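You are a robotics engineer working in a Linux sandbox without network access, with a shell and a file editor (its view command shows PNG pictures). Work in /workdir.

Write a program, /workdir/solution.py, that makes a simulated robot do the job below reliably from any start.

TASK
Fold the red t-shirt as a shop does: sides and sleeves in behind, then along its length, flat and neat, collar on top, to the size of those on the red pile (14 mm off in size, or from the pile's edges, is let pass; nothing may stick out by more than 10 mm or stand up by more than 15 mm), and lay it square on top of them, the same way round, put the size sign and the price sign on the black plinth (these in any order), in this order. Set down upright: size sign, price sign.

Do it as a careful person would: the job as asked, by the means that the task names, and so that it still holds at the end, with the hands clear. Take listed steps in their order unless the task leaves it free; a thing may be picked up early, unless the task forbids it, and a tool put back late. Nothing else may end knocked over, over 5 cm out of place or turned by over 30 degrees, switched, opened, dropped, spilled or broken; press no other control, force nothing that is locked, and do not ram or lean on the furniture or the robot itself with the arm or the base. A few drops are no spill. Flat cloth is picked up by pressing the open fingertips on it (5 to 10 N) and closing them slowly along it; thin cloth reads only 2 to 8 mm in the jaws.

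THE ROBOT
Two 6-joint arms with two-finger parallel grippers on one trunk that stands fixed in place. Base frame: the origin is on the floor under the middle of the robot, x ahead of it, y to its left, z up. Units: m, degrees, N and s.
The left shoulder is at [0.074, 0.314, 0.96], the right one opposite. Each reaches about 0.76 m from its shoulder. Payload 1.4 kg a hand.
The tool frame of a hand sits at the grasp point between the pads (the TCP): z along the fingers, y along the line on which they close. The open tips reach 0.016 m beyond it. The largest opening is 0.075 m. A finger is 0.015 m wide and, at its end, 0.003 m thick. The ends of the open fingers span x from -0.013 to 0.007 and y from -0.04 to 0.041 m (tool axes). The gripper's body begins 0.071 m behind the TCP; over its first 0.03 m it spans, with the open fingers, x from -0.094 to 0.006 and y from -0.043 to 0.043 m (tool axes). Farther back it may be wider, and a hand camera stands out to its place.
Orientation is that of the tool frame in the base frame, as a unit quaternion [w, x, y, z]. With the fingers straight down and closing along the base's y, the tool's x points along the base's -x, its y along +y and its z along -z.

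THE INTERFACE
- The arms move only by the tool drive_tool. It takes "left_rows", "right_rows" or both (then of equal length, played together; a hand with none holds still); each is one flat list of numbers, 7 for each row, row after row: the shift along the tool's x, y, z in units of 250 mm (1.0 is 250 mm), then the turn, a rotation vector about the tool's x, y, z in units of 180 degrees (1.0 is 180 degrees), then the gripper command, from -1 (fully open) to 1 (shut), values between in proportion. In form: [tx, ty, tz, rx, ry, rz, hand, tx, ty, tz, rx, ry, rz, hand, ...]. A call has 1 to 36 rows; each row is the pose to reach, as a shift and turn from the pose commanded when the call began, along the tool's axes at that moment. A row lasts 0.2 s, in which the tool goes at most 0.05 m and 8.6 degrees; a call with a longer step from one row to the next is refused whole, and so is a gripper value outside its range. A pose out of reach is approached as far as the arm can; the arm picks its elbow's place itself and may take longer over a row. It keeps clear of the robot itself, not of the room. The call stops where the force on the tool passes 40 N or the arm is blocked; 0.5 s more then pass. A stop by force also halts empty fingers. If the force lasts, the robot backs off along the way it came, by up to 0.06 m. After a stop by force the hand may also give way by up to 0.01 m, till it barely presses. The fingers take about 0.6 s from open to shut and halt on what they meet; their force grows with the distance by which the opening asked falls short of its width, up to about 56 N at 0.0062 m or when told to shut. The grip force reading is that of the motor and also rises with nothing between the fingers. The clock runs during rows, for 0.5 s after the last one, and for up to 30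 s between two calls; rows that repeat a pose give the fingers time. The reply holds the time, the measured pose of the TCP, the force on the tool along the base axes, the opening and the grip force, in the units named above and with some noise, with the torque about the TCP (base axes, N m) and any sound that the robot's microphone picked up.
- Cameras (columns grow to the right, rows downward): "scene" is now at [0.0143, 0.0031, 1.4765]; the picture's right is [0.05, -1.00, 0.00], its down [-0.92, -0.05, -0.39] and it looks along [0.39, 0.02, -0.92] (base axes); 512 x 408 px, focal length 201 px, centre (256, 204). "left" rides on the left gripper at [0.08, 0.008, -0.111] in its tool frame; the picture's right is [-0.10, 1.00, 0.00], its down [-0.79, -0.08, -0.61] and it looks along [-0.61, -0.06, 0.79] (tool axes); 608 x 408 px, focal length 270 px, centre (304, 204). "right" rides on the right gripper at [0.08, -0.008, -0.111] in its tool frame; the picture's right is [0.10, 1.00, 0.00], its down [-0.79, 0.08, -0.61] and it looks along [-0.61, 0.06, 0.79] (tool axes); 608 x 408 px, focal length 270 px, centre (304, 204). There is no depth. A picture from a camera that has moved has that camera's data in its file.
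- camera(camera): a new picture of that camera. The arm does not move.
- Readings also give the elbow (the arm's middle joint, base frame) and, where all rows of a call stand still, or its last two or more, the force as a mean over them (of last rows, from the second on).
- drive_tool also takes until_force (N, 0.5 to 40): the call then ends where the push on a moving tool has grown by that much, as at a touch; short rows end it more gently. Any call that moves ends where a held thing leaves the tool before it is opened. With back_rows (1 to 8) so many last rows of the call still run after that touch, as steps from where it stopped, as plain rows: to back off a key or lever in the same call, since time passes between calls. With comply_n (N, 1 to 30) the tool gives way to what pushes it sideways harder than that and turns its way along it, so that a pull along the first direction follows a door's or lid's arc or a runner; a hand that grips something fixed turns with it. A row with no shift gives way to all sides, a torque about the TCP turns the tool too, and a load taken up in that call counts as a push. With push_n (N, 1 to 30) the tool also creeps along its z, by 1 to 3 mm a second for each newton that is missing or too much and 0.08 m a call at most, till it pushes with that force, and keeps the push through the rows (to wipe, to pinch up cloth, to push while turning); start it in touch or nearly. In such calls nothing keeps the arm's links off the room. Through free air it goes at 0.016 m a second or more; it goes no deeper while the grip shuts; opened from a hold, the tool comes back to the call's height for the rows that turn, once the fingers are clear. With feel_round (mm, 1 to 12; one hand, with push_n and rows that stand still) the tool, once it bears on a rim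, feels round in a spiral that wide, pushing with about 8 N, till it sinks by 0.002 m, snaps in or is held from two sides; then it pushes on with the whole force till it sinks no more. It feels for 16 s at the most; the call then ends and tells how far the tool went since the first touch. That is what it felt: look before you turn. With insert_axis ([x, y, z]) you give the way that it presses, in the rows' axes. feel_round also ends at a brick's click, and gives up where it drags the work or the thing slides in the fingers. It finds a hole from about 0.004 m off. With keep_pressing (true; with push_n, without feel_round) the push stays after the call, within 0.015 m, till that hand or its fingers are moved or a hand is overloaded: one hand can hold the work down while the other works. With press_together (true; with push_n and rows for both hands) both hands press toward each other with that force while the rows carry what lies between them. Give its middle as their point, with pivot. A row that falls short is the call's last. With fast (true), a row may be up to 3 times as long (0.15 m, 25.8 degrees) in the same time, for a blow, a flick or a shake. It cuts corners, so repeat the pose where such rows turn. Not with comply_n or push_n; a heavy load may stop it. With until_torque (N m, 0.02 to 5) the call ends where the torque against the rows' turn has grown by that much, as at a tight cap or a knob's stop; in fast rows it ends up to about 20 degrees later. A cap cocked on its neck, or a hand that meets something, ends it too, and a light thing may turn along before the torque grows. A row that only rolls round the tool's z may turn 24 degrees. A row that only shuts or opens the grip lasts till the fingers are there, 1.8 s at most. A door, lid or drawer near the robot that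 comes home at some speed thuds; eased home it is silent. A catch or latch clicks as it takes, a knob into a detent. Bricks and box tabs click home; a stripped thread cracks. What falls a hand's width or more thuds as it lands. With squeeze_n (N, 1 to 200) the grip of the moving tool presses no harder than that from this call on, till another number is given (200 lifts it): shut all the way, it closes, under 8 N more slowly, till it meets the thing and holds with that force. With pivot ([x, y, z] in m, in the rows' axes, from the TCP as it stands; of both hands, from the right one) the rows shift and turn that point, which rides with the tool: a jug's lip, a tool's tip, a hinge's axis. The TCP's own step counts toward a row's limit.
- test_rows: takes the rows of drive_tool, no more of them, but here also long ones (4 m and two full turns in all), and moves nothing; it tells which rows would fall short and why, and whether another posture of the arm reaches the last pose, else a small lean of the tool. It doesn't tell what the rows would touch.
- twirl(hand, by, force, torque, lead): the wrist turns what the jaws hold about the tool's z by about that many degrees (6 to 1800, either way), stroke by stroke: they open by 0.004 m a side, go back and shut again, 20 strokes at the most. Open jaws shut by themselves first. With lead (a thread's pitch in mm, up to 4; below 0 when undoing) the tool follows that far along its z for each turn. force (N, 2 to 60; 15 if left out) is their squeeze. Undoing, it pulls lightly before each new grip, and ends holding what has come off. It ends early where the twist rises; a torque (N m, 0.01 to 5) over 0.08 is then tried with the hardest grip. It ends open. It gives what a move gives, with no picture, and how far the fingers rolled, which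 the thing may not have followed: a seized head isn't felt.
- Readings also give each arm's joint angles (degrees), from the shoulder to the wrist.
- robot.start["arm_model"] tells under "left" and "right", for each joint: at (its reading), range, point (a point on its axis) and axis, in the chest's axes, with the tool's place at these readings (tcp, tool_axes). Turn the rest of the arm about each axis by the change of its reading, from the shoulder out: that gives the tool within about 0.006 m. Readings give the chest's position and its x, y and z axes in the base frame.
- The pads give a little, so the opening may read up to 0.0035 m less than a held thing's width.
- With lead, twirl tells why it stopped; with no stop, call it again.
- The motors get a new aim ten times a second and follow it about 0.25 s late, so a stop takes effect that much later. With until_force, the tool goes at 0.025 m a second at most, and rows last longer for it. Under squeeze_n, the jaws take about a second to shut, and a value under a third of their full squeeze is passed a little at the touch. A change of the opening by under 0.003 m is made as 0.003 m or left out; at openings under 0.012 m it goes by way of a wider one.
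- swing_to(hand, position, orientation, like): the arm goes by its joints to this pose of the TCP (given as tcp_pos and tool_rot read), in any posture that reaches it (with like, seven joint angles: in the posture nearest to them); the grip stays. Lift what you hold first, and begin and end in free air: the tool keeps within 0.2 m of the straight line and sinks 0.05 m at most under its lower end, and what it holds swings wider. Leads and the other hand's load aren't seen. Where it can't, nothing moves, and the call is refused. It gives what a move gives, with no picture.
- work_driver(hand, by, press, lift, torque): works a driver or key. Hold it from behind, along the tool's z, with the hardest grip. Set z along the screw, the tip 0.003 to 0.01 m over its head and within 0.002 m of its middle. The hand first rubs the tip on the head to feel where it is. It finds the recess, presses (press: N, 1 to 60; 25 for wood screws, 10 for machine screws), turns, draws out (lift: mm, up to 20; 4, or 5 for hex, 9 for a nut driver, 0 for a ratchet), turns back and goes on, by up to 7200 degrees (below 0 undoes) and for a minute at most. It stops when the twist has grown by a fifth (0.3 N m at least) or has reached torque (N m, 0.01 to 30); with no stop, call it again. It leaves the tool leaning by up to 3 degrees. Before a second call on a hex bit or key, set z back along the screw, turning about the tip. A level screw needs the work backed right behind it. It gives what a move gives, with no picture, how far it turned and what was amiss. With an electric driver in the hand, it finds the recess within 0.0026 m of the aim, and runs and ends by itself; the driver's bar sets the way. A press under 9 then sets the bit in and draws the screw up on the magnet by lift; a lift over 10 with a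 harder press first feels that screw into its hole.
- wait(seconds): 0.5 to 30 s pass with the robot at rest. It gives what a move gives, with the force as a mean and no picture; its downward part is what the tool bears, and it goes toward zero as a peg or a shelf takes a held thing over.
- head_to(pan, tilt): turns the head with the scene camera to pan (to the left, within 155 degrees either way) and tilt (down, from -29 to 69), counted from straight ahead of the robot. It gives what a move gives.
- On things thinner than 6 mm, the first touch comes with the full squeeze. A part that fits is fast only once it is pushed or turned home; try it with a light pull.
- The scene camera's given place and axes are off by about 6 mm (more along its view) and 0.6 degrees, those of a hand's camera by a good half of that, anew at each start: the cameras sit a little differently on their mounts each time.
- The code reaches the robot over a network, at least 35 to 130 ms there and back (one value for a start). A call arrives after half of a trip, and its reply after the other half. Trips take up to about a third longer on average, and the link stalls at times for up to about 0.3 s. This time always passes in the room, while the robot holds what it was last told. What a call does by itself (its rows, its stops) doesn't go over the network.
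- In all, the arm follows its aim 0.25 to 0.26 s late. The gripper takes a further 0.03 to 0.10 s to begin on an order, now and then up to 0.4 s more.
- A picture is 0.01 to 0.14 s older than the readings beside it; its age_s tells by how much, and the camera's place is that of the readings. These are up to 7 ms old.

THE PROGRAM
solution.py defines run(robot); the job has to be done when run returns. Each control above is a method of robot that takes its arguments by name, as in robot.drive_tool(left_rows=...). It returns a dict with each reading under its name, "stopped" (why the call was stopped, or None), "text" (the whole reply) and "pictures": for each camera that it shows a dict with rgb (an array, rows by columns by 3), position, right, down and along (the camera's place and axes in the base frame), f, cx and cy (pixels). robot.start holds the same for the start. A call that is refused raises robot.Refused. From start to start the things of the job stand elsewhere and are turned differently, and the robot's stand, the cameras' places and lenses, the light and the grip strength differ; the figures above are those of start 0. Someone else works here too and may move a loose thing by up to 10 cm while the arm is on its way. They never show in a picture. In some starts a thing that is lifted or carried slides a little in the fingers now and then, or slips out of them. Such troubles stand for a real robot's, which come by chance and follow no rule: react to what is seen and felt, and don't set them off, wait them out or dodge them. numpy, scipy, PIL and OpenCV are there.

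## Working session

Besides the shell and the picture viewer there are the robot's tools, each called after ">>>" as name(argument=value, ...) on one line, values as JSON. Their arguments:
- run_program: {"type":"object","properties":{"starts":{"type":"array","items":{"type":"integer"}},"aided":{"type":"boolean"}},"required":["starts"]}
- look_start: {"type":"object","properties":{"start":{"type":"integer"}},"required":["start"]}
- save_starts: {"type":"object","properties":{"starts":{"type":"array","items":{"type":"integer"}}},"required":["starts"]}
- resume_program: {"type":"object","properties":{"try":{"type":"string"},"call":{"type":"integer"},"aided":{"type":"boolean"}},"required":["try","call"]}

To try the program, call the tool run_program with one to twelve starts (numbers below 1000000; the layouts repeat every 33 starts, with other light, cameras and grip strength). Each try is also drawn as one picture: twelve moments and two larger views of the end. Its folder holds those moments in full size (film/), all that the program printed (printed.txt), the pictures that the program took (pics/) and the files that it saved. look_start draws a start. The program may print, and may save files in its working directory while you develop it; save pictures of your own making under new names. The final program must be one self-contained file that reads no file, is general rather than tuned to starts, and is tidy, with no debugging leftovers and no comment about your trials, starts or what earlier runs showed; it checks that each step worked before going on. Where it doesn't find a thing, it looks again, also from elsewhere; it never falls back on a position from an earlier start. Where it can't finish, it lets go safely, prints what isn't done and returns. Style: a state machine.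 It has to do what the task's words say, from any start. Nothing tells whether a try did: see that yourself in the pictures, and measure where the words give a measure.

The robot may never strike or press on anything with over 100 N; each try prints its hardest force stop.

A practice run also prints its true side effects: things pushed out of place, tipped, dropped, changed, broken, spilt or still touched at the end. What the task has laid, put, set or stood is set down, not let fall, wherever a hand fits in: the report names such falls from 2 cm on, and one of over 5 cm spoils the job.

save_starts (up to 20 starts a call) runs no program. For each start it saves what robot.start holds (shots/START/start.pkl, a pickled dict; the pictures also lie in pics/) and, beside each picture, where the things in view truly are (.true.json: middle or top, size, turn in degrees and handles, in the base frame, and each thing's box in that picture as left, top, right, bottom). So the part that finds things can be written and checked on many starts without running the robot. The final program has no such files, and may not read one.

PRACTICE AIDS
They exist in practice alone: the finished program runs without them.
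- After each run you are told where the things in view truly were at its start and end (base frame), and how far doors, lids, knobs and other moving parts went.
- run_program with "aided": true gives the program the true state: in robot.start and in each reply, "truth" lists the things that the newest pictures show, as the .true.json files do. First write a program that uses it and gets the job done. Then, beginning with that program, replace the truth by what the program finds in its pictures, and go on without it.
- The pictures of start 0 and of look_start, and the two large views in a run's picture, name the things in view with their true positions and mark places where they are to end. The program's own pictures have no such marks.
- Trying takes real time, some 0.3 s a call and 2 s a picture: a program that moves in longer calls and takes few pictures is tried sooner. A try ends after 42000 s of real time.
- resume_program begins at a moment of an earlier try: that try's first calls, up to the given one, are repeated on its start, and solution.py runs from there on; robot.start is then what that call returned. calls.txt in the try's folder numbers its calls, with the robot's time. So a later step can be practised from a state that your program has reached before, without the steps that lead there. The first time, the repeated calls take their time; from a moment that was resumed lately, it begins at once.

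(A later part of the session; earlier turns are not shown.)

```bash
cd /workdir && cat src/e_cloth.py src/e_pile.py
```

```text
# ---------------------------------------------------------------- handling cloth

PINCH_OPENING, PINCH_FORCE = 0.03, 10
HOLDS_CLOTH = 0.001  # the jaws read more than this with cloth between them


def holding(arms, hands):
    return all(arms.width(hand) > HOLDS_CLOTH for hand in hands)


def pinch(arms, grips, opening=PINCH_OPENING):
    """Sets one fingertip on the cloth and one beside its edge, and draws the outer one to the inner one.

    Each hand's grip is a point on the edge, the direction into the cloth and the hand's attitude.
    """
    middles = {hand: edge + inward * (opening / 2 - 0.004) for hand, (edge, inward, _) in grips.items()}
    for hand, (_, _, rot) in grips.items():
        arms.travel(hand, middles[hand] + 0.05 * UP, rot, opening)
    for height, speed in ((0.008, 0.08), (-0.001, 0.03)):
        arms.follow({hand: [(middles[hand] + height * UP, rot)] for hand, (_, _, rot) in grips.items()}, speed=speed)
    arms.bear_down(list(grips), PINCH_FORCE)
    stages = [*np.arange(0.0055, 0.75 * opening, 0.0055) / opening, 1, 1]
    arms.play({hand: [(arms.aim[hand][0] + inward * opening / 2 * min(1.2 * shut + 0.1, 1), arms.aim[hand][1],
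                       opening * (1 - shut)) for shut in stages] for hand, (_, inward, _) in grips.items()})
    if not holding(arms, grips):
        raise Failed("the fingers did not catch the cloth")


def carry(arms, paths, speed):
    if not arms.follow(paths, speed=speed) or not holding(arms, paths):
        raise Failed("the cloth did not come along")


def smooth_out(arms, hands, direction, height, stroke):
    """Lets go and brushes on over the cloth, which lays the pinched edge flat."""
    arms.shift({hand: UP * (height - arms.height(hand)) for hand in hands}, opening=PINCH_OPENING)
    for _ in range(2):
        arms.shift({hand: UP * np.clip(height - arms.height(hand), -0.004, 0.004) + direction * stroke / 2
                    for hand in hands}, speed=0.06)
    arms.rise(hands, height + 0.07)


def press_and_drag(arms, holds, frames, opening=0.04, depth=0.003, above=0.025):
    """Presses the open fingertips on the cloth and slides it over the table through the frames.

    Each hand's hold is a place and a heading in those frames, and a lean to the side.
    """
    paths = {hand: [] for hand in holds}
    for frame, (hand, (u, v, heading, side)) in itertools.product(frames, holds.items()):
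        tip = frame.at(u, v, -depth)
        rot = lean_to_reach(hand, tip + 0.01 * UP, attitude(frame.yaw + heading, 0, side), slack=0.018)
        paths[hand].append((tip + UP * abs(rot[2, 1]) * opening / 2, rot))

    def over_start(hand, height):
        tip, rot = paths[hand][0]
        return tip + height * UP, lean_to_reach(hand, tip + height * UP, rot, slack=0.016)

    for hand in sorted(holds, key=lambda hand: paths[hand][0][0][0]):
        if np.linalg.norm(arms.tip(hand)[0] - paths[hand][0][0]) > 0.15:
            arms.travel(hand, *over_start(hand, above + 0.045), opening)
    for height, speed in ((above + 0.045, 0.1), (above, 0.08), (0, 0.04)):
        arms.follow({hand: [over_start(hand, height)] for hand in holds}, speed=speed)
    if not (arms.follow({hand: path[1:] for hand, path in paths.items()}, speed=0.07) and arms.catch_up(holds)):
        raise Failed("the hands were stopped while sliding the t-shirt")
    arms.rise(list(holds), above + 0.045)


# ---------------------------------------------------------------- the folds

CUFF_SLANT = bearing(CUFF_TOP - CUFF_LOW)
CORNER_FOLD = {"left": 0.08, "right": 0.069}  # how far from the shirt's middle the side folds are laid
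SLEEVE_FOLD = {"left": 0.075, "right": 0.07}
CUFF_SHARE, SLEEVE_SHIFT = 0.7, (0.006, 0.018)
LENGTH_FOLD = 0.162  # how far from the hem the cross fold is laid
STRIP_LENGTH = STRIP[:, 0].max()
HEM_REACH = 0.6  # the farthest x to which the hands can bring the shoulders
LAY_GRIP, LAY_OPENING = (0.027, 0.053), 0.062
LAY_TILT = {"left": 36, "right": 30}
LAY_SCOOP = 7.5  # the lean that puts the outer finger on the table while the inner one is on all the layers
HOLDS_PACKAGE = 0.0025

# The ways of the hands, ahead and up, that lift the package till it hangs and that lay it down again.
LIFT_PATH = ((-0.002, 0.02), (-0.007, 0.05), (-0.022, 0.082), (-0.04, 0.12), (-0.07, 0.155), (-0.11, 0.17))
LAY_PATH = ((-0.146, 0.167), (-0.137, 0.137), (-0.096, 0.106), (-0.05, 0.065), (-0.018, 0.034), (0, 0.018))
PATS = ((0.047, 0.05), (0.003, 0.058), (-0.048, 0.058), (-0.022, 0.05))


def flap_path(arms, hand, shirt, goal, top, headings, count):
    """The arc on which the hand turns a pinched flap over to the goal, given as for the shirt's left side."""
    sign = SIGN[hand]
    start = shirt.local(arms.tip(hand)[0]) * (1, sign)
    tilt, path = np.degrees(np.arccos(-arms.target(hand)[1][2, 2])), []
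    for share in np.linspace(0, 1, count + 1)[1:]:
        over = (1 - np.cos(np.pi * share)) / 2
        u, v = start + (goal - start) * (share, over)
        tip = shirt.at(u, sign * v, top * np.sin(np.pi * share) + 0.017 * share)
        yaw = shirt.yaw + sign * np.interp(over, (0, 1), headings)
        tilt = max(tilt, least_tilt(hand, tip, yaw, 0.016 + 0.004 * share))
        path.append((tip, attitude(yaw, tilt)))
    return path


def fold_corner(arms, hand, shirt):
    """Turns the corner of the hem over, which begins the side fold."""
    sign, fold, rot = SIGN[hand], CORNER_FOLD[hand], attitude(shirt.yaw)
    inward = -sign * rot[:, 1]
    pinch(arms, {hand: (shirt.at(0.022, sign * HEM_CORNER[1]), inward, rot)})
    u, v = shirt.local(arms.tip(hand)[0]) * (1, sign)
    carry(arms, {hand: flap_path(arms, hand, shirt, vec(u, 2 * fold - v), 0.6 * (v - fold), (0, 0), 8)}, 0.08)
    smooth_out(arms, (hand,), inward, 0.013, 0.03)


def find_sleeve(view, shirt, sign):
    """The frame in which the open shirt's outline fits one sleeve, which may have swung about its shoulder."""
    points = view.lift(view.cloth_edges(), CLOTH)
    u, v = (shirt.local(points) * (1, sign)).T
    points, shoulder = points[(u > 0.12) & (np.abs(v - 0.19) < 0.07)], SHOULDER * (1, sign)
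    fits = [fit_outline(points, shirt.moved(*shoulder, sign * swing).moved(*-shoulder), SHIRT,
                        lambda local: (sign * local[:, 1] > 0.148) & (local[:, 0] > 0.18), (0.01, 0.005, 0.002))
            for swing in (0, 10, 20)]
    sleeve, count = max(fits, key=lambda fit: fit[1])
    if count < 25:
        raise Failed("the sleeve does not lie open")
    return sleeve


def fold_sleeve(arms, hand, shirt, sleeve):
    """Turns the sleeve and the rest of its side over."""
    sign, fold = SIGN[hand], SLEEVE_FOLD[hand]
    cuff = sleeve.at(*(CUFF_LOW + CUFF_SHARE * (CUFF_TOP - CUFF_LOW)) * (1, sign))
    far = np.linalg.norm((cuff - arm_base(hand))[:2])
    yaw = sleeve.yaw + sign * (CUFF_SLANT - np.interp(far, (0.5, 0.56), (0, 20)))
    inward = -sign * attitude(yaw)[:, 1]
    tilt = max(least_tilt(hand, cuff + step, yaw) for step in (0.05 * UP, PINCH_OPENING * inward - 0.01 * UP))
    pinch(arms, {hand: (cuff, inward, attitude(yaw, tilt))})
    u, v = sleeve.local(arms.tip(hand)[0]) * (1, sign)
    headings = (sign * (yaw - shirt.yaw), -CUFF_SLANT)
    path = flap_path(arms, hand, shirt, vec(u, 2 * fold - v) + SLEEVE_SHIFT, 0.55 * (v - fold), headings, 12)
    carry(arms, {hand: path}, 0.1)
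    smooth_out(arms, (hand,), -sign * path[-1][1][:, 1], 0.013 if hand == "left" else 0.016, 0.05)


def check_side(view, shirt, sign, length):
    """Makes sure that a side of the shirt lies folded in over this length from the hem."""
    u, v = (shirt.local(view.lift(view.cloth_edges(), FOLD_EDGE)) * (1, sign)).T
    v = v[(u > 0.008) & (u < length) & (v > 0.03) & (v < 0.16)]
    if len(v) < 3 or np.percentile(v, 90) > 0.118:
        raise Failed("the side did not stay folded")


def quarter_turn(arms, strip, goal):
    """Turns the strip to the left: half way to the goal, or from there to the goal."""
    start, end = strip.moved(STRIP_LENGTH / 2, 0), goal.moved(STRIP_LENGTH / 2, 0)
    if end.yaw - start.yaw > 110:
        holds, end = {"left": (0.115, 0.02, -15, 0), "right": (-0.115, -0.045, -60, 0)}, start.towards(end, 0.5)
    else:
        holds = {"left": (0.115, -0.02, -122, -8), "right": (-0.11, -0.04, -165, 0)}
    press_and_drag(arms, holds, start.way_to(end))


def shoulder_corner(view, strip, sign):
    points = strip.local(view.lift(view.cloth_edges(), FOLD_EDGE)) * (1, sign)
    points = points[(np.abs(points - (0.32, 0.081)) < (0.06, 0.029)).all(1)]
    if len(points) < 5:
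        raise Failed("a shoulder of the t-shirt is hidden")
    outward = points.sum(1)
    return strip.at(*points[outward > outward.max() - 0.003].mean(0) * (1, sign))


def fold_across(arms, view, strip):
    """Takes the strip, whose collar points at the robot, by the shoulders and lays them on the hem.

    Gives the frame of the package that this makes.
    """
    tilt, grips, yaws = 32, {}, {}
    for hand in HANDS:
        corner, yaw = shoulder_corner(view, strip, -SIGN[hand]), strip.yaw + SIGN[hand] * 58
        roll = Posture(hand, corner, attitude(yaw, tilt)).joints[5]
        yaw += roll - np.clip(roll, -105, 105)
        rot, yaws[hand] = attitude(yaw, tilt), (yaw, strip.yaw + SIGN[hand] * 130)
        inward = SIGN[hand] * rot[:, 1]
        grips[hand] = (corner + 0.002 * inward - 0.006 * turn("z", yaw)[:, 0], inward, rot)
    pinch(arms, grips, 0.034)
    held = {hand: strip.local(arms.tip(hand)[0]) - (0, SIGN[hand] * 0.004) for hand in HANDS}
    pull = strip.origin[0] - HEM_REACH
    if pull > 0.005:
        carry(arms, {hand: [(strip.at(u + pull * share, v, z), grips[hand][2]) for share, z in ((0.2, 0.012), (1, 0.025))]
                     for hand, (u, v) in held.items()}, 0.08)
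        strip = strip.moved(pull, 0)
    paths = {hand: [] for hand in HANDS}
    for over, (hand, (u, v)) in itertools.product((1 - np.cos(np.linspace(0, np.pi, 17)[1:])) / 2, held.items()):
        height = np.interp(over, (0, 0.03, 0.12, 0.85, 1), (0.02, 0.045, 0.075, 0.075, 0.03))
        tip = strip.at(u + 2 * (LENGTH_FOLD - u) * over, v, height)
        rot = attitude(np.interp(over, (0, 1), yaws[hand]), tilt)
        paths[hand].append((tip, lean_to_reach(hand, tip, rot, slack=0.016)))
    carry(arms, paths, 0.12)
    smooth_out(arms, HANDS, -strip.axes[:, 0], 0.027, 0.035)
    return strip.moved(LENGTH_FOLD - LENGTH / 2, 0, -180)


def shift_package(arms, hand, package, goal):
    """Slides the package over the table, with the hand leaning ahead only, so that both fingers bear."""
    frames = package.way_to(goal)
    for tilt, heading in itertools.product(range(0, 46, 3), sorted(range(-90, 91, 10), key=abs)):
        if all(reachable(hand, frame.at(-0.008, 0, 0.01), attitude(frame.yaw + heading, tilt), 0.02) for frame in frames):
            break
    else:
        raise Failed(f"the {hand} hand can't reach the folded t-shirt")
    path = [(frame.at(-0.008, 0, -0.001), attitude(frame.yaw + heading, tilt)) for frame in frames]
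    tip, rot = path[0]
    arms.travel(hand, tip + 0.08 * UP, lean_to_reach(hand, tip + 0.08 * UP, rot, slack=0.016), FULL_OPEN)
    for height, speed in ((0.035, 0.08), (0, 0.04)):
        arms.move(hand, tip + height * UP, rot, speed=speed)
    if not (arms.follow({hand: path[1:]}, speed=0.07) and arms.catch_up([hand])):
        raise Failed("the hand was stopped while sliding the t-shirt")
    arms.rise([hand], 0.08)


def lay_pose(hand, frame, u, v, z, scoop=0.0):
    """A hand's pose at its side of a folded shirt, closing along the shirt's length."""
    tip = frame.at(u, SIGN[hand] * v, z)
    rot = frame.axes @ turn("y", scoop) @ attitude(-90 * SIGN[hand], LAY_TILT[hand])
    return tip, lean_to_reach(hand, tip, rot, most=65, slack=0.016)


def hem_left_behind(arms, hand, package):
    view = arms.look(hand)
    places = np.array([[package.at(u, SIGN[hand] * v) for u in (0.025, 0.035, 0.045)] for v in (0.02, 0.035, 0.05)])
    return view.sample(view.red_mask().astype(np.float32), places).mean() > 0.3


def lift_package(arms, package):
    """Takes the package by shoulders and hem and lifts it till it hangs. Gives the u at which each hand holds it."""
    u, v = LAY_GRIP
    pinch(arms, {hand: (package.at(u + LAY_OPENING - 0.004, SIGN[hand] * v), -package.axes[:, 0],
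                        lay_pose(hand, package, u + 0.02, v, 0.05, LAY_SCOOP)[1]) for hand in HANDS}, LAY_OPENING)
    held = {hand: package.local(arms.tip(hand)[0])[0] for hand in HANDS}
    paths = {hand: [lay_pose(hand, package, held[hand] + ahead, v + 0.002, z, LAY_SCOOP * (z < 0.1))
                    for ahead, z in LIFT_PATH] for hand in HANDS}
    arms.follow({hand: path[:3] for hand, path in paths.items()}, speed=0.1)
    if any(arms.width(hand) < HOLDS_PACKAGE or hem_left_behind(arms, hand, package) for hand in HANDS):
        arms.follow({hand: path[1::-1] for hand, path in paths.items()}, speed=0.1)
        smooth_out(arms, HANDS, package.axes[:, 0], 0.02, 0.04)
        raise Failed("the fingers did not catch all the layers")
    carry(arms, {hand: path[3:] for hand, path in paths.items()}, 0.1)
    return held


def lay_on_pile(arms, held, pile):
    """Hangs the package over the pile's near edge, lays it down from there and brushes the shoulders out."""
    v = LAY_GRIP[1] + 0.002
    paths = {hand: [lay_pose(hand, pile, u + 0.004 + ahead, v, PILE_TOP + z) for ahead, z in LAY_PATH]
             for hand, u in held.items()}
    carry(arms, {hand: path[:1] for hand, path in paths.items()}, 0.1)
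    carry(arms, {hand: path[1:] for hand, path in paths.items()}, 0.08)
    arms.grip(HANDS, PINCH_OPENING, 2)
    for ahead, opening in ((0.027, 0.07), (0.057, PINCH_OPENING)):  # the shoulders fall once the outer finger is clear
        ends = {hand: lay_pose(hand, pile, u + ahead, v, PILE_TOP + 0.024) for hand, u in held.items()}
        arms.follow({hand: [(tip + UP * abs(rot[2, 1]) * opening / 2, rot)] for hand, (tip, rot) in ends.items()},
                    opening, speed=0.05)
    arms.rise(HANDS, PILE_TOP + 0.06)


def pat_down(arms, pile):
    """Presses the bulges out of the collar and the folds of the shirt on the pile."""
    arms.grip(HANDS, 0.046)
    for u, v in PATS:
        arms.follow({hand: [lay_pose(hand, pile, u, v, PILE_TOP + z) for z in (0.05, 0.004, 0.004, 0.05)]
                     for hand in HANDS}, speed=0.07)
    arms.rise(HANDS, PILE_TOP + 0.1)



# ---------------------------------------------------------------- sliding the pile

PILE_GYRATION = 0.072  # turning the pile by a radian is as hard as sliding it this far
MOST_SLANT, MOST_OFFSET = 20, 0.04  # of an easy push, against the normal and the middle of the side that it bears on
STROKE, PUSH_LEAD = 0.16, 0.003  # the longest push between two looks, and how far the fingers bear ahead of their tips

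# Stances of the pushing hand, the best first: its heading against the push and its tilt.
LOADED_STANCES = ((180, -24), (180, -18), (0, 47), (180, -13), (180, -7), (180, 0), (180, 6), (180, 12))
BARE_STANCES = ((180, -7), (180, -13), (180, 0), (180, -20), (0, 47), (180, 6), (180, 12))


class Push:
    """A push on the left or the right side of the lowest shirt, which takes the pile on an arc from start to end."""

    def __init__(self, start, end):
        self.start, self.end = start, end
        self.turn = end.yaw - start.yaw
        ahead, aside = 2 * start.towards(end, 0.5).local(end.origin) + 1e-9
        self.ahead, self.length, self.side = ahead, np.hypot(ahead, aside), -np.sign(aside)
        self.offset = (PILE_GYRATION**2 * np.radians(self.turn) + self.side * WIDTH / 2 * ahead) / aside
        strain = max(abs(np.degrees(np.arctan(ahead / aside))) / MOST_SLANT, abs(self.offset) / MOST_OFFSET)
        self.cost = 0.02 + self.length * (1 + 0.3 * strain**2 + 10 * max(strain - 1, 0))

    def frame(self, share):
        scale = share * np.sinc(share * self.turn / 360) / np.sinc(self.turn / 360)
        chord = turn("z", (share - 1) * self.turn / 2) @ (self.end.origin - self.start.origin)
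        return Frame(self.start.origin + scale * chord, self.start.yaw + share * self.turn)

    def frames(self):
        return [self.frame(share) for share in np.linspace(0, 1, int(self.length / 0.02) + 2)]

    def aimed(self):
        """The push to aim at: the fingers slip along the side, and their lean drives the pile ahead."""
        drift = 0.06 * self.length + 0.0003 * self.side * self.turn
        return Push(self.start, self.end.moved(0.3 * self.ahead - drift, 0))

    def stroke(self, stances, blocks):
        """A hand, its opening and its poses, with both fingertips low on the side; None if no hand reaches."""
        offset, frames = np.clip(self.offset, -0.06, 0.052), self.frames()
        places = [(frames[0], 0.03, 0.06), (frames[0], 0.03, 0)] + [(frame, PUSH_LEAD, 0) for frame in frames]
        places += [(frames[-1], 0.03, 0), (frames[-1], 0.03, 0.06)]
        choices = itertools.product(range(-52, 53, 4), stances, HANDS[::-1])
        for lean, stance, hand in sorted(choices, key=lambda choice: abs(choice[0]) + 8 * stances.index(choice[1])):
            slope, poses = np.sin(np.radians(abs(lean))), []
            opening = min(FULL_OPEN, 0.008 / max(slope, 0.01), 2 * (0.065 - abs(offset + 0.005)))
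            near, far = np.interp(offset + vec(-1, 1) * opening / 2, *PILE[:5].T)
            taper = bearing((opening, far - near))
            leaning = turn("z", (taper - 90) * self.side) @ turn("x", lean) @ attitude(*stance)
            for frame, back, height in places:
                pose = (frame.at(offset, self.side * ((near + far) / 2 + back), 0.005 + slope * opening / 2 + height),
                        frame.axes @ leaning)
                if not (reachable(hand, *pose, 0.016) and keeps_clear(*pose, opening, blocks)):
                    break
                poses.append(pose)
            else:
                return hand, opening, poses
        return None


def plan_push(pile, goal, stances, blocks):
    """The next push and its stroke: straight to the goal, or the first of two that keep best clear of the blocks."""
    def clearance(frame):
        return min(gap(frame.world(PILE), block.outline) for block in blocks)

    plans = [[Push(pile, goal)]]
    for length, side, slant, offset in itertools.product((0.03, 0.05, 0.08, 0.12, 0.16, 0.22), (-1, 1),
                                                         np.radians(np.linspace(-1, 1, 5) * MOST_SLANT),
                                                         np.linspace(-0.06, 0.06, 13)):
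        ahead, aside = length * np.sin(slant), -side * length * np.cos(slant)
        half = np.degrees(offset * aside - side * WIDTH / 2 * ahead) / PILE_GYRATION**2 / 2
        if abs(half) < 20:
            via = pile.moved(0, 0, half).moved(ahead, aside, half)
            plans.append([Push(pile, via), Push(via, goal)])
    least, lowest, best = min(clearance(pile), clearance(goal), 0.015), np.inf, None
    for cost, plan in sorted(((sum(push.cost for push in plan), plan) for plan in plans), key=lambda pair: pair[0]):
        if cost > lowest:
            break
        cost += 20 * max(least - min(clearance(frame) for push in plan for frame in push.frames()), 0)
        push = Push(pile, plan[0].frame(1 / np.ceil(plan[0].length / STROKE)))
        stroke = cost < lowest and push.aimed().stroke(stances, blocks)
        if stroke:
            lowest, best = cost, (push, stroke)
    if not best:
        raise Failed("no hand can reach the side of the pile")
    return best


def push_pile(arms, hand, opening, poses):
    """Feels for the table beside the pile, as fingertips that graze it would jam, and pushes just above it."""
    over, beside, *path, back, away = poses
    arms.travel(hand, *over, opening)
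    for height, speed in ((0.003, 0.08), (-0.008, 0.03)):
        arms.move(hand, beside[0] + height * UP, speed=speed)
    felt = arms.tip(hand)[0][2] - beside[0][2]
    if felt > 0.007:
        raise Failed("the fingers came down on the pile")
    lift = np.clip(felt + 0.003, -0.001, 0.0025) * UP
    if not arms.follow({hand: [(tip + lift, rot) for tip, rot in [beside] * 3 + path + path[-1:] * 2]}, speed=0.07):
        raise Failed("the hand was stopped while sliding the pile")
    arms.follow({hand: [back, away]}, speed=0.1)
    arms.park(hand)
```

```bash
cd /workdir && cat src/f_signs.py src/g_job.py
```

```text
# ---------------------------------------------------------------- handling the signs

SIGN_GRIP, SIGN_HOVER = 0.013, 0.08  # heights of the fingertips at a sign and over it
OVER_TABLE, OVER_PLINTH = 0.012, PLINTH_TOP + 0.02  # heights of a carried sign
SIGN_SQUEEZE, FULL_SQUEEZE = 30, 200


class SignGrip:
    """A grip from above, with the hand turned by `heading` against the sign and leaning ahead by `tilt`."""

    def __init__(self, hand, heading, tilt):
        self.hand, self.heading, self.tilt = hand, heading, tilt
        self.span = SIGN_SIZE[0] if heading % 180 else SIGN_SIZE[1]
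        self.opening = min(self.span + 0.03, FULL_OPEN)

    def pose(self, frame, height):
        rot = attitude(frame.yaw + self.heading, self.tilt)
        return frame.at(0, 0, height + SIGN_GRIP + 0.008) + 0.008 * rot[:, 2], rot

    def possible(self, frame, height, blocks):
        """Whether the hand can be at a sign there, with its fingers and its camera clear of the blocks."""
        tip, rot = self.pose(frame, height)
        return reachable(self.hand, tip, rot, 0.016) and keeps_clear(tip, rot, self.opening, blocks)

    def hover(self, frame, base):
        tip, rot = self.pose(frame, base + SIGN_HOVER - SIGN_GRIP)
        return tip, lean_to_reach(self.hand, tip, rot, most=30)


def sign_route(grip, sign, goal, table, blocks):
    """Frames and heights for a way round the blocks.

    The way is low, and the jaws close along it if they can, so that a sign that sinks in them neither falls nor tips.
    """
    def posed(place, yaw, period=360):
        radial = bearing(place - arm_base(grip.hand))
        return Frame(place, radial + wrap(yaw + grip.heading - radial, period) - grip.heading)

    def leg(one, other):
        yaw = posed((one.origin + other.origin) / 2, bearing(other.origin - one.origin) + 90 - grip.heading, 180).yaw
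        return Frame(one.origin, yaw), Frame(other.origin, yaw)

    def through(*stations):
        route = []
        for frame in [start] + [f for one, other in zip(stations, stations[1:]) for f in one.way_to(other)[1:]]:
            foot = hull(frame.world(SIGN_FOOT))
            gaps = [(gap(foot, block.outline), block.top > PLINTH_TOP) for block in blocks]
            height = OVER_PLINTH if any(room < 0.045 and not tall for room, tall in gaps) else OVER_TABLE
            if (inside(foot, table).min() < 0.01 or any(room < 0.008 and tall for room, tall in gaps)
                    or not grip.possible(frame, height, blocks)):
                return None
            route.append((frame, height))
        return route

    start, end = (posed(block.frame.origin, block.frame.yaw) for block in (sign, goal))
    middle = start.towards(end, 0.5)
    for step in sorted(itertools.product(np.arange(-0.15, 0.16, 0.05), repeat=2), key=np.linalg.norm):
        via = Frame(middle.origin[:2] + step, middle.yaw)
        first, second = leg(start, via), leg(via, end)
        route = (through(start, *first, *second, end) or through(start, first[1], *second, end)
                 or through(start, via, end))
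        if route:
            return route
    return None


def plan_sign(hand, sign, goals, table, blocks):
    """The easiest grip with which the hand can bring the sign to one of the goals, that goal, and the route."""
    grips = [SignGrip(hand, heading, tilt) for heading in (0, 90, 180, 270) for tilt in range(0, 46, 5)]
    for grip in sorted(grips, key=lambda grip: grip.tilt + (22 if grip.heading % 180 else 0)):
        if grip.possible(sign.frame, sign.base, blocks):
            for goal in [goal for goal in goals if grip.possible(goal.frame, goal.base, blocks)][:4]:
                route = sign_route(grip, sign, goal, table, blocks)
                if route:
                    return grip, goal, route
    raise Failed(f"the {hand} hand has no way to move the sign")


def move_sign(arms, sign, grip, goal, route):
    """From over the sign: takes it, carries it along the route and sets it down."""
    hand = grip.hand
    tip, rot = grip.pose(sign.frame, sign.base)
    arms.move(hand, tip + 0.04 * UP, rot, opening=grip.opening, speed=0.08)
    arms.trim(hand, tip + 0.04 * UP, 0.003)
    if not arms.shift({hand: -0.04 * UP}, speed=0.06):
        raise Failed("the hand was stopped on its way down to the sign")
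    arms.grip([hand], 0, 6, squeeze_n=SIGN_SQUEEZE)
    if abs(arms.width(hand) - grip.span) > 0.006:
        raise Failed("the fingers did not catch the sign")
    held = arms.tip(hand)[0] - tip
    path = [grip.pose(frame, height + held[2]) for frame, height in route]
    if not arms.move(hand, *path[0], speed=0.05):
        raise Failed("the sign did not come up")
    arms.trim(hand, path[0][0], 0.003)
    droop = arms.target(hand)[0][2] - arms.tip(hand)[0][2]
    if (not arms.follow({hand: [(tip + droop * UP, rot) for tip, rot in path[1:]]}, speed=0.12)
            or abs(arms.width(hand) - grip.span) > 0.006):
        raise Failed("the sign did not come along")
    for most in (route[-1][1] - goal.base + 0.003, 0.004, 0.004):
        height = arms.tip(hand)[0][2]
        left, pressed = height - grip.pose(goal.frame, goal.base + held[2])[0][2], height - arms.target(hand)[0][2]
        if left < 0.0015 or pressed > 0.006:
            break
        arms.shift({hand: -min(left + 0.001, most) * UP}, speed=0.03)
    arms.follow({hand: [arms.target(hand)] * 4}, opening=grip.opening, squeeze_n=FULL_SQUEEZE)
    arms.rise([hand], goal.base + SIGN_HOVER, speed=0.08)

# ---------------------------------------------------------------- the job

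HEAD_POSES = ((-5, 58), (-25, 52), (20, 64))
FOLDING, LAYING, RETURNING = "folding the t-shirt", "laying it on the pile", "sliding the pile back"
SIZING, SQUARING = "getting it to the pile's size", "getting it square with the pile"
SIGNS = "standing the signs on the plinth"
LET_PASS = 0.014
ATTEMPTS, VISITS = 4, 16  # how often a state may fail, and how often it may be entered
PILE_MEETS, PACKAGE_MEETS = -0.12, 0.07  # the y at which both hands reach the pile and the folded t-shirt
PILE_REACH = 0.6  # the largest x at which they reach the pile there


class Job:
    """A state machine. Each state looks, acts, checks the outcome and gives the next state."""

    def __init__(self, robot):
        self.robot = robot
        self.arms = Arms(robot)
        self.table = self.edge = self.plinth = self.pile = self.home = self.shirt = self.spot = None
        self.sides, self.visits = list(HANDS), []
        self.to_do = [FOLDING, LAYING, SIGNS]

    def run(self):
        state, failures = self.survey, []
        while state:
            self.visits.append(state)
            if failures.count(state) >= ATTEMPTS or self.visits.count(state) > VISITS:
                state = self.return_pile if state in (self.fetch_pile, self.stack, self.flatten) else None
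                continue
            try:
                state = state()
            except (Failed, self.robot.Refused) as trouble:
                print(f"{state.__name__}: {trouble}")
                failures.append(state)
                if not self.let_go():
                    break
        print("Not done: " + ", ".join(self.to_do) if self.to_do else "The job is done.")

    # ------------------------------------------------------------ looking

    def find(self, finder):
        """What the finder makes of a view from the head; it looks again from elsewhere if need be."""
        for attempt, pose in enumerate(HEAD_POSES):
            if attempt:
                self.arms.turn_head(*pose)
            try:
                return finder(self.arms.look("scene"))
            except Failed as trouble:
                last = trouble
            finally:
                if attempt:
                    self.arms.turn_head(*HEAD_POSES[0])
        raise last

    def find_shirt(self, outline, keep=off_cuffs, turned=0):
        """Finds the shirt anew by the outline that it should have by now. Gives the view, with the pile left out."""
        def finder(view):
            view = view.without(self.pile, PILE * 1.05, PILE_TOP)
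            yaws = self.shirt.yaw + np.arange(-30, turned + 31, 3)
            score, frame = match_outline(view, view.red_mask(), outline, CLOTH, yaws)
            if score < 0.6:
                raise Failed("the t-shirt does not have the shape that it should")
            return view, fit_outline(view.lift(view.cloth_edges(), 0.003), frame, outline, keep)[0]

        view, self.shirt = self.find(finder)
        return view

    def find_unmoved_part(self):
        """Finds the shirt by the parts that the fold of the present side leaves where they are."""
        sign = SIGN[self.sides[0]]
        outline, sure = (SHIRT, off_cuffs) if len(self.sides) == 2 else (HALF_FOLDED, off_lower_sides)
        return self.find_shirt(outline, lambda local: sure(local) & (sign * local[:, 1] < 0.045))

    def find_package(self):
        def finder(view):
            view = view.without(self.pile, PILE * 1.05, PILE_TOP)
            return view, find_block(view, PACKAGE, PACKAGE_TOP, self.shirt)

        view, self.shirt = self.find(finder)
        return view

    def find_pile(self, outline, top):
        self.pile = self.find(lambda view: find_block(view.without(self.shirt, outline, top), PILE, PILE_TOP, self.pile))

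    def locate_sign(self, view, name):
        return find_sign(view, self.table, self.plinth, name)

    def find_signs(self):
        return {name: self.find(lambda view: self.locate_sign(view, name)) for name in SIGN_NAMES}

    # ------------------------------------------------------------ helpers

    def park(self, hands=HANDS):
        for hand in hands:
            self.arms.park(hand)

    def choose_spot(self):
        """The place for the folding: near the robot, and far enough from the pile for the hands to work."""
        self.spot = Frame((max(self.edge + 0.012, 0.265), max(self.pile.world(PILE)[:, 1].max() + 0.205, 0)), 0)

    def meeting(self):
        return Frame((max(self.edge + 0.095, 0.4), PACKAGE_MEETS), 0)

    def slide_pile(self, goal, stances):
        push, stroke = plan_push(self.pile, goal, stances, [Block(self.plinth, PLINTH, PLINTH_TOP)])
        push_pile(self.arms, *stroke)
        self.pile = push.end

    def let_go(self):
        """Lowers what is held, opens the hands and takes them away."""
        arms = self.arms
        try:
            for hand in HANDS[::-1]:
                if arms.opening[hand] < HOLDS_CLOTH < arms.width(hand):
                    arms.shift({hand: UP * min(SIGN_GRIP - arms.height(hand), 0)}, until_force=25)
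                arms.grip([hand], max(arms.opening[hand], min(arms.width(hand) + 0.03, FULL_OPEN)), 3,
                          squeeze_n=FULL_SQUEEZE)
                arms.rise([hand], 0.12)
            self.park(sorted(HANDS, key=lambda hand: -arms.tip(hand)[0][0]))
        except (Failed, self.robot.Refused) as trouble:
            print(f"The hands could not be taken away: {trouble}")
            return False
        return True

    def bring_sign(self, hand, name, signs, goals):
        """Takes a sign to one of the goals, with a close look from over it before the grip."""
        blocks = [Block(self.plinth, PLINTH, PLINTH_TOP), Block(self.pile, CORNERS * (LENGTH, WIDTH) / 2, 0.08)]
        blocks += [signs[other] for other in SIGN_NAMES if other != name]
        sign = signs[name]
        for _ in range(4):
            grip, goal, route = plan_sign(hand, sign, goals, self.table, blocks)
            self.arms.travel(hand, *grip.hover(sign.frame, sign.base), grip.opening)
            before, sign = sign.frame, self.locate_sign(self.arms.look(hand), name)
            turned = wrap(sign.frame.yaw - before.yaw, 180)
            sign = sign_block(Frame(sign.frame.origin, before.yaw + turned), sign.base)
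            route = grip.possible(sign.frame, sign.base, blocks) and sign_route(grip, sign, goal, self.table, blocks)
            if route and sign.frame.distance(before) < 0.015 and abs(turned) < 20:
                move_sign(self.arms, sign, grip, goal, route)
                if goal.base and not stands_upright(self.arms.look(hand), self.table, self.plinth, name):
                    self.to_do.append(f"standing the {name} upright")
                return self.park([hand])
        raise Failed(f"the {name} is not where the hand can take it")

    def free_places(self, xs, ys, yaws, signs, name):
        """Places on the table that are well clear of the other sign."""
        frames = [Frame((x, y), yaw) for x, y, yaw in itertools.product(xs, ys, yaws)]
        return [sign_block(frame) for frame in frames if inside(frame.origin, self.table) > 0.055
                and all(frame.distance(sign.frame) > 0.11 for other, sign in signs.items() if other != name)]

    # ------------------------------------------------------------ states

    def survey(self):
        """Calibrates hands and cameras on the open shirt, and finds the things."""
        arms = self.arms
        arms.calibration = Calibration()
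        self.park()
        arms.turn_head(*HEAD_POSES[0])
        shirt = self.find(find_open_shirt)
        shots = [arms.shot("scene")]
        for hand in HANDS:
            for posture in survey_poses(hand, shirt, 8):
                arms.swing(hand, posture.joints, FULL_OPEN)
                shots.append(arms.shot(hand))
            arms.park(hand)
        if self.find(find_open_shirt).distance(shirt) > 0.004:
            raise Failed("the t-shirt has been moved")
        self.shirt, shares = arms.calibration.fit(shots, shirt)
        if np.median(shares) < 0.7:
            raise Failed("the views of the t-shirt don't agree")
        self.table = self.find(find_table)
        xs = np.arange(0.1, 0.6, 0.002)
        self.edge = xs[np.argmax(inside(np.column_stack([xs, 0 * xs]), self.table) > 0)]
        self.plinth = self.find(lambda view: find_plinth(view, self.table))
        self.find_pile(SHIRT, CLOTH)
        self.choose_spot()
        return self.clear_room

    def clear_room(self):
        """Stands the signs aside where they are in the way of the folding."""
        room = hull(np.vstack([self.shirt.world(SHIRT), self.spot.world(CORNERS * (0.2, 0.225) + (0.17, 0)),
                               self.meeting().world([(0.02, 0.225), (0.12, 0.225)])]))
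        signs = self.find_signs()
        in_the_way = [name for name in SIGN_NAMES if gap(signs[name].outline, room) < 0.025]
        if not in_the_way:
            return self.centre_shirt
        name = max(in_the_way, key=lambda name: signs[name].frame.origin[1])
        goals = self.free_places(np.arange(0.3, 0.6, 0.03), np.arange(0.3, 0.6, 0.03), (0, 90, 180, 270), signs, name)
        goals = sorted((goal for goal in goals if gap(goal.outline, room) > 0.06),
                       key=lambda goal: goal.frame.distance(signs[name].frame) + 0.5 * abs(goal.frame.origin[0] - 0.42))
        self.bring_sign("left", name, signs, goals)
        return self.clear_room

    def centre_shirt(self):
        """Draws the open shirt to where both arms reach all of it."""
        self.find_shirt(SHIRT)
        ahead, aside = self.spot.local(self.shirt.at(0.2, 0)) - (0.2, 0)
        if ahead > 0.025 or abs(aside) > 0.025 or abs(self.shirt.yaw) > 6:
            u = 0.04 if ahead > 0.45 * abs(aside) else 0.17  # drawn sideways by its hem, it would wrinkle
            holds = {hand: (u, 0.1 * SIGN[hand], 0, 0) for hand in HANDS}
            press_and_drag(self.arms, holds, self.shirt.way_to(self.spot))
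            self.park()
            self.shirt = self.spot
            self.find_shirt(SHIRT)
        return self.fold_hem_corner

    def fold_hem_corner(self):
        hand = self.sides[0]
        self.find_shirt(SHIRT if len(self.sides) == 2 else HALF_FOLDED)
        fold_corner(self.arms, hand, self.shirt)
        self.park([hand])
        view = self.find_unmoved_part()
        check_side(view, self.shirt, SIGN[hand], 0.04)
        return self.fold_side

    def fold_side(self):
        hand = self.sides[0]
        view = self.find_unmoved_part()
        fold_sleeve(self.arms, hand, self.shirt, find_sleeve(view, self.shirt, SIGN[hand]))
        self.park([hand])
        view = self.find_shirt(HALF_FOLDED if len(self.sides) == 2 else STRIP, off_lower_sides)
        check_side(view, self.shirt, SIGN[hand], STRIP_LENGTH)
        self.sides.pop(0)
        return self.fold_hem_corner if self.sides else self.turn_round

    def turn_round(self):
        """Turns the collar to the robot, so that it points away after the last fold, as on the pile."""
        self.find_shirt(STRIP, off_lower_sides, turned=90)
        if self.shirt.yaw > 160:
            return self.fold_length
        middle = self.spot.moved(STRIP_LENGTH / 2 - 0.01 * (self.spot.origin[0] > self.edge + 0.03), 0, 176)
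        quarter_turn(self.arms, self.shirt, middle.moved(-STRIP_LENGTH / 2, 0))
        self.park(HANDS[::-1])
        return self.turn_round

    def fold_length(self):
        view = self.find_shirt(STRIP, off_lower_sides)
        self.shirt = fold_across(self.arms, view, self.shirt)
        self.park()
        self.to_do[self.to_do.index(FOLDING)] = SIZING
        return self.line_up

    def line_up(self):
        """Slides the package to the left, which makes room for the pile between the arms."""
        view = self.find_package()
        size = np.ptp(self.shirt.local(block_edges(view, self.shirt, PACKAGE, PACKAGE_TOP)), axis=0)
        if SIZING in self.to_do and np.abs(size - np.ptp(PACKAGE, axis=0)).max() < LET_PASS:
            self.to_do.remove(SIZING)
        goal = self.meeting()
        ahead, aside = goal.local(self.shirt.origin)
        if ahead < 0.03 and -0.012 < aside < 0.025 and abs(self.shirt.yaw) < 12:
            self.find_pile(PACKAGE * 1.05, PACKAGE_TOP)
            self.home = self.pile
            self.to_do.append(RETURNING)
            return self.fetch_pile
        shift_package(self.arms, "left", self.shirt, goal)
        self.park(["left"])
        self.shirt = goal
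        return self.line_up

    def fetch_pile(self):
        """Slides the pile, a push at a time, to where both hands reach it."""
        x, y, _ = self.home.origin
        goal = Frame((np.clip(x - 0.2 * (PILE_MEETS - y), min(x, 0.47), PILE_REACH - 0.035), PILE_MEETS), 4)
        self.find_pile(PACKAGE * 1.05, PACKAGE_TOP)
        x, y, _ = self.pile.origin
        if x < PILE_REACH and y > PILE_MEETS - 0.02 and abs(self.pile.yaw - goal.yaw) < 12:
            return self.stack
        self.slide_pile(goal, BARE_STANCES)
        return self.fetch_pile

    def stack(self):
        self.find_package()
        lay_on_pile(self.arms, lift_package(self.arms, self.shirt), self.pile)
        self.to_do[self.to_do.index(LAYING)] = SQUARING
        return self.flatten

    def flatten(self):
        pat_down(self.arms, self.pile)
        self.park()
        view = self.arms.look("scene")
        beyond = np.abs(self.pile.local(block_edges(view, self.pile, PILE, STACK_TOP))) - (LENGTH / 2, WIDTH / 2)
        if (beyond > LET_PASS).sum() < 0.02 * len(beyond) and print_place(view, self.pile, STACK_TOP) < 0:
            self.to_do.remove(SQUARING)
        return self.return_pile

    def return_pile(self):
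        """Slides the pile, a push at a time, back to where it stood, but not tight against the plinth."""
        tight = max(0.025 - gap(self.home.world(PILE), self.plinth.world(PLINTH)), 0)
        goal = Frame(self.home.origin + tight * unit(self.home.origin - self.plinth.origin), 0.75 * self.home.yaw)
        if LAYING in self.to_do:
            self.find_pile(PACKAGE * 1.1, PACKAGE_TOP)
        else:
            self.pile = self.find(lambda view: find_block(view, PILE, STACK_TOP, self.pile))
        leeway = np.interp(self.visits.count(self.return_pile), (3, 7), (1, 1.3))
        if self.pile.distance(self.home) < 0.029 * leeway and abs(self.pile.yaw - self.home.yaw) < 17 * leeway:
            self.to_do.remove(RETURNING)
            return None if LAYING in self.to_do else self.place_signs
        self.slide_pile(goal, LOADED_STANCES)
        return self.return_pile

    def place_signs(self):
        """The left hand brings each sign to the middle of the table, the right one from there to the plinth."""
        signs = self.find_signs()
        waiting = [name for name in SIGN_NAMES if inside(self.plinth.local(signs[name].outline), PLINTH).min() < 0.003]
        if not waiting:
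            self.to_do.remove(SIGNS)
            return None
        name = min(waiting, key=lambda name: signs[name].frame.origin[1])
        if signs[name].frame.origin[1] > 0.06:
            xs = min(self.plinth.origin[0], 0.39) + vec(0, 0.04, 0.08)
            self.bring_sign("left", name, signs, self.free_places(xs, (0, 0.04), (0, 180, 90, 270), signs, name))
        else:
            taken = [self.plinth.local(signs[other].frame.origin)[1] for other in SIGN_NAMES if other not in waiting]
            v = 0.043 if taken and taken[0] < 0 else -0.043
            goals = [sign_block(self.plinth.moved(u, v, yaw), PLINTH_TOP) for u in (0, -0.011) for yaw in (-90, 90)]
            self.bring_sign("right", name, signs, goals)
        return self.place_signs


def run(robot):
    Job(robot).run()
```

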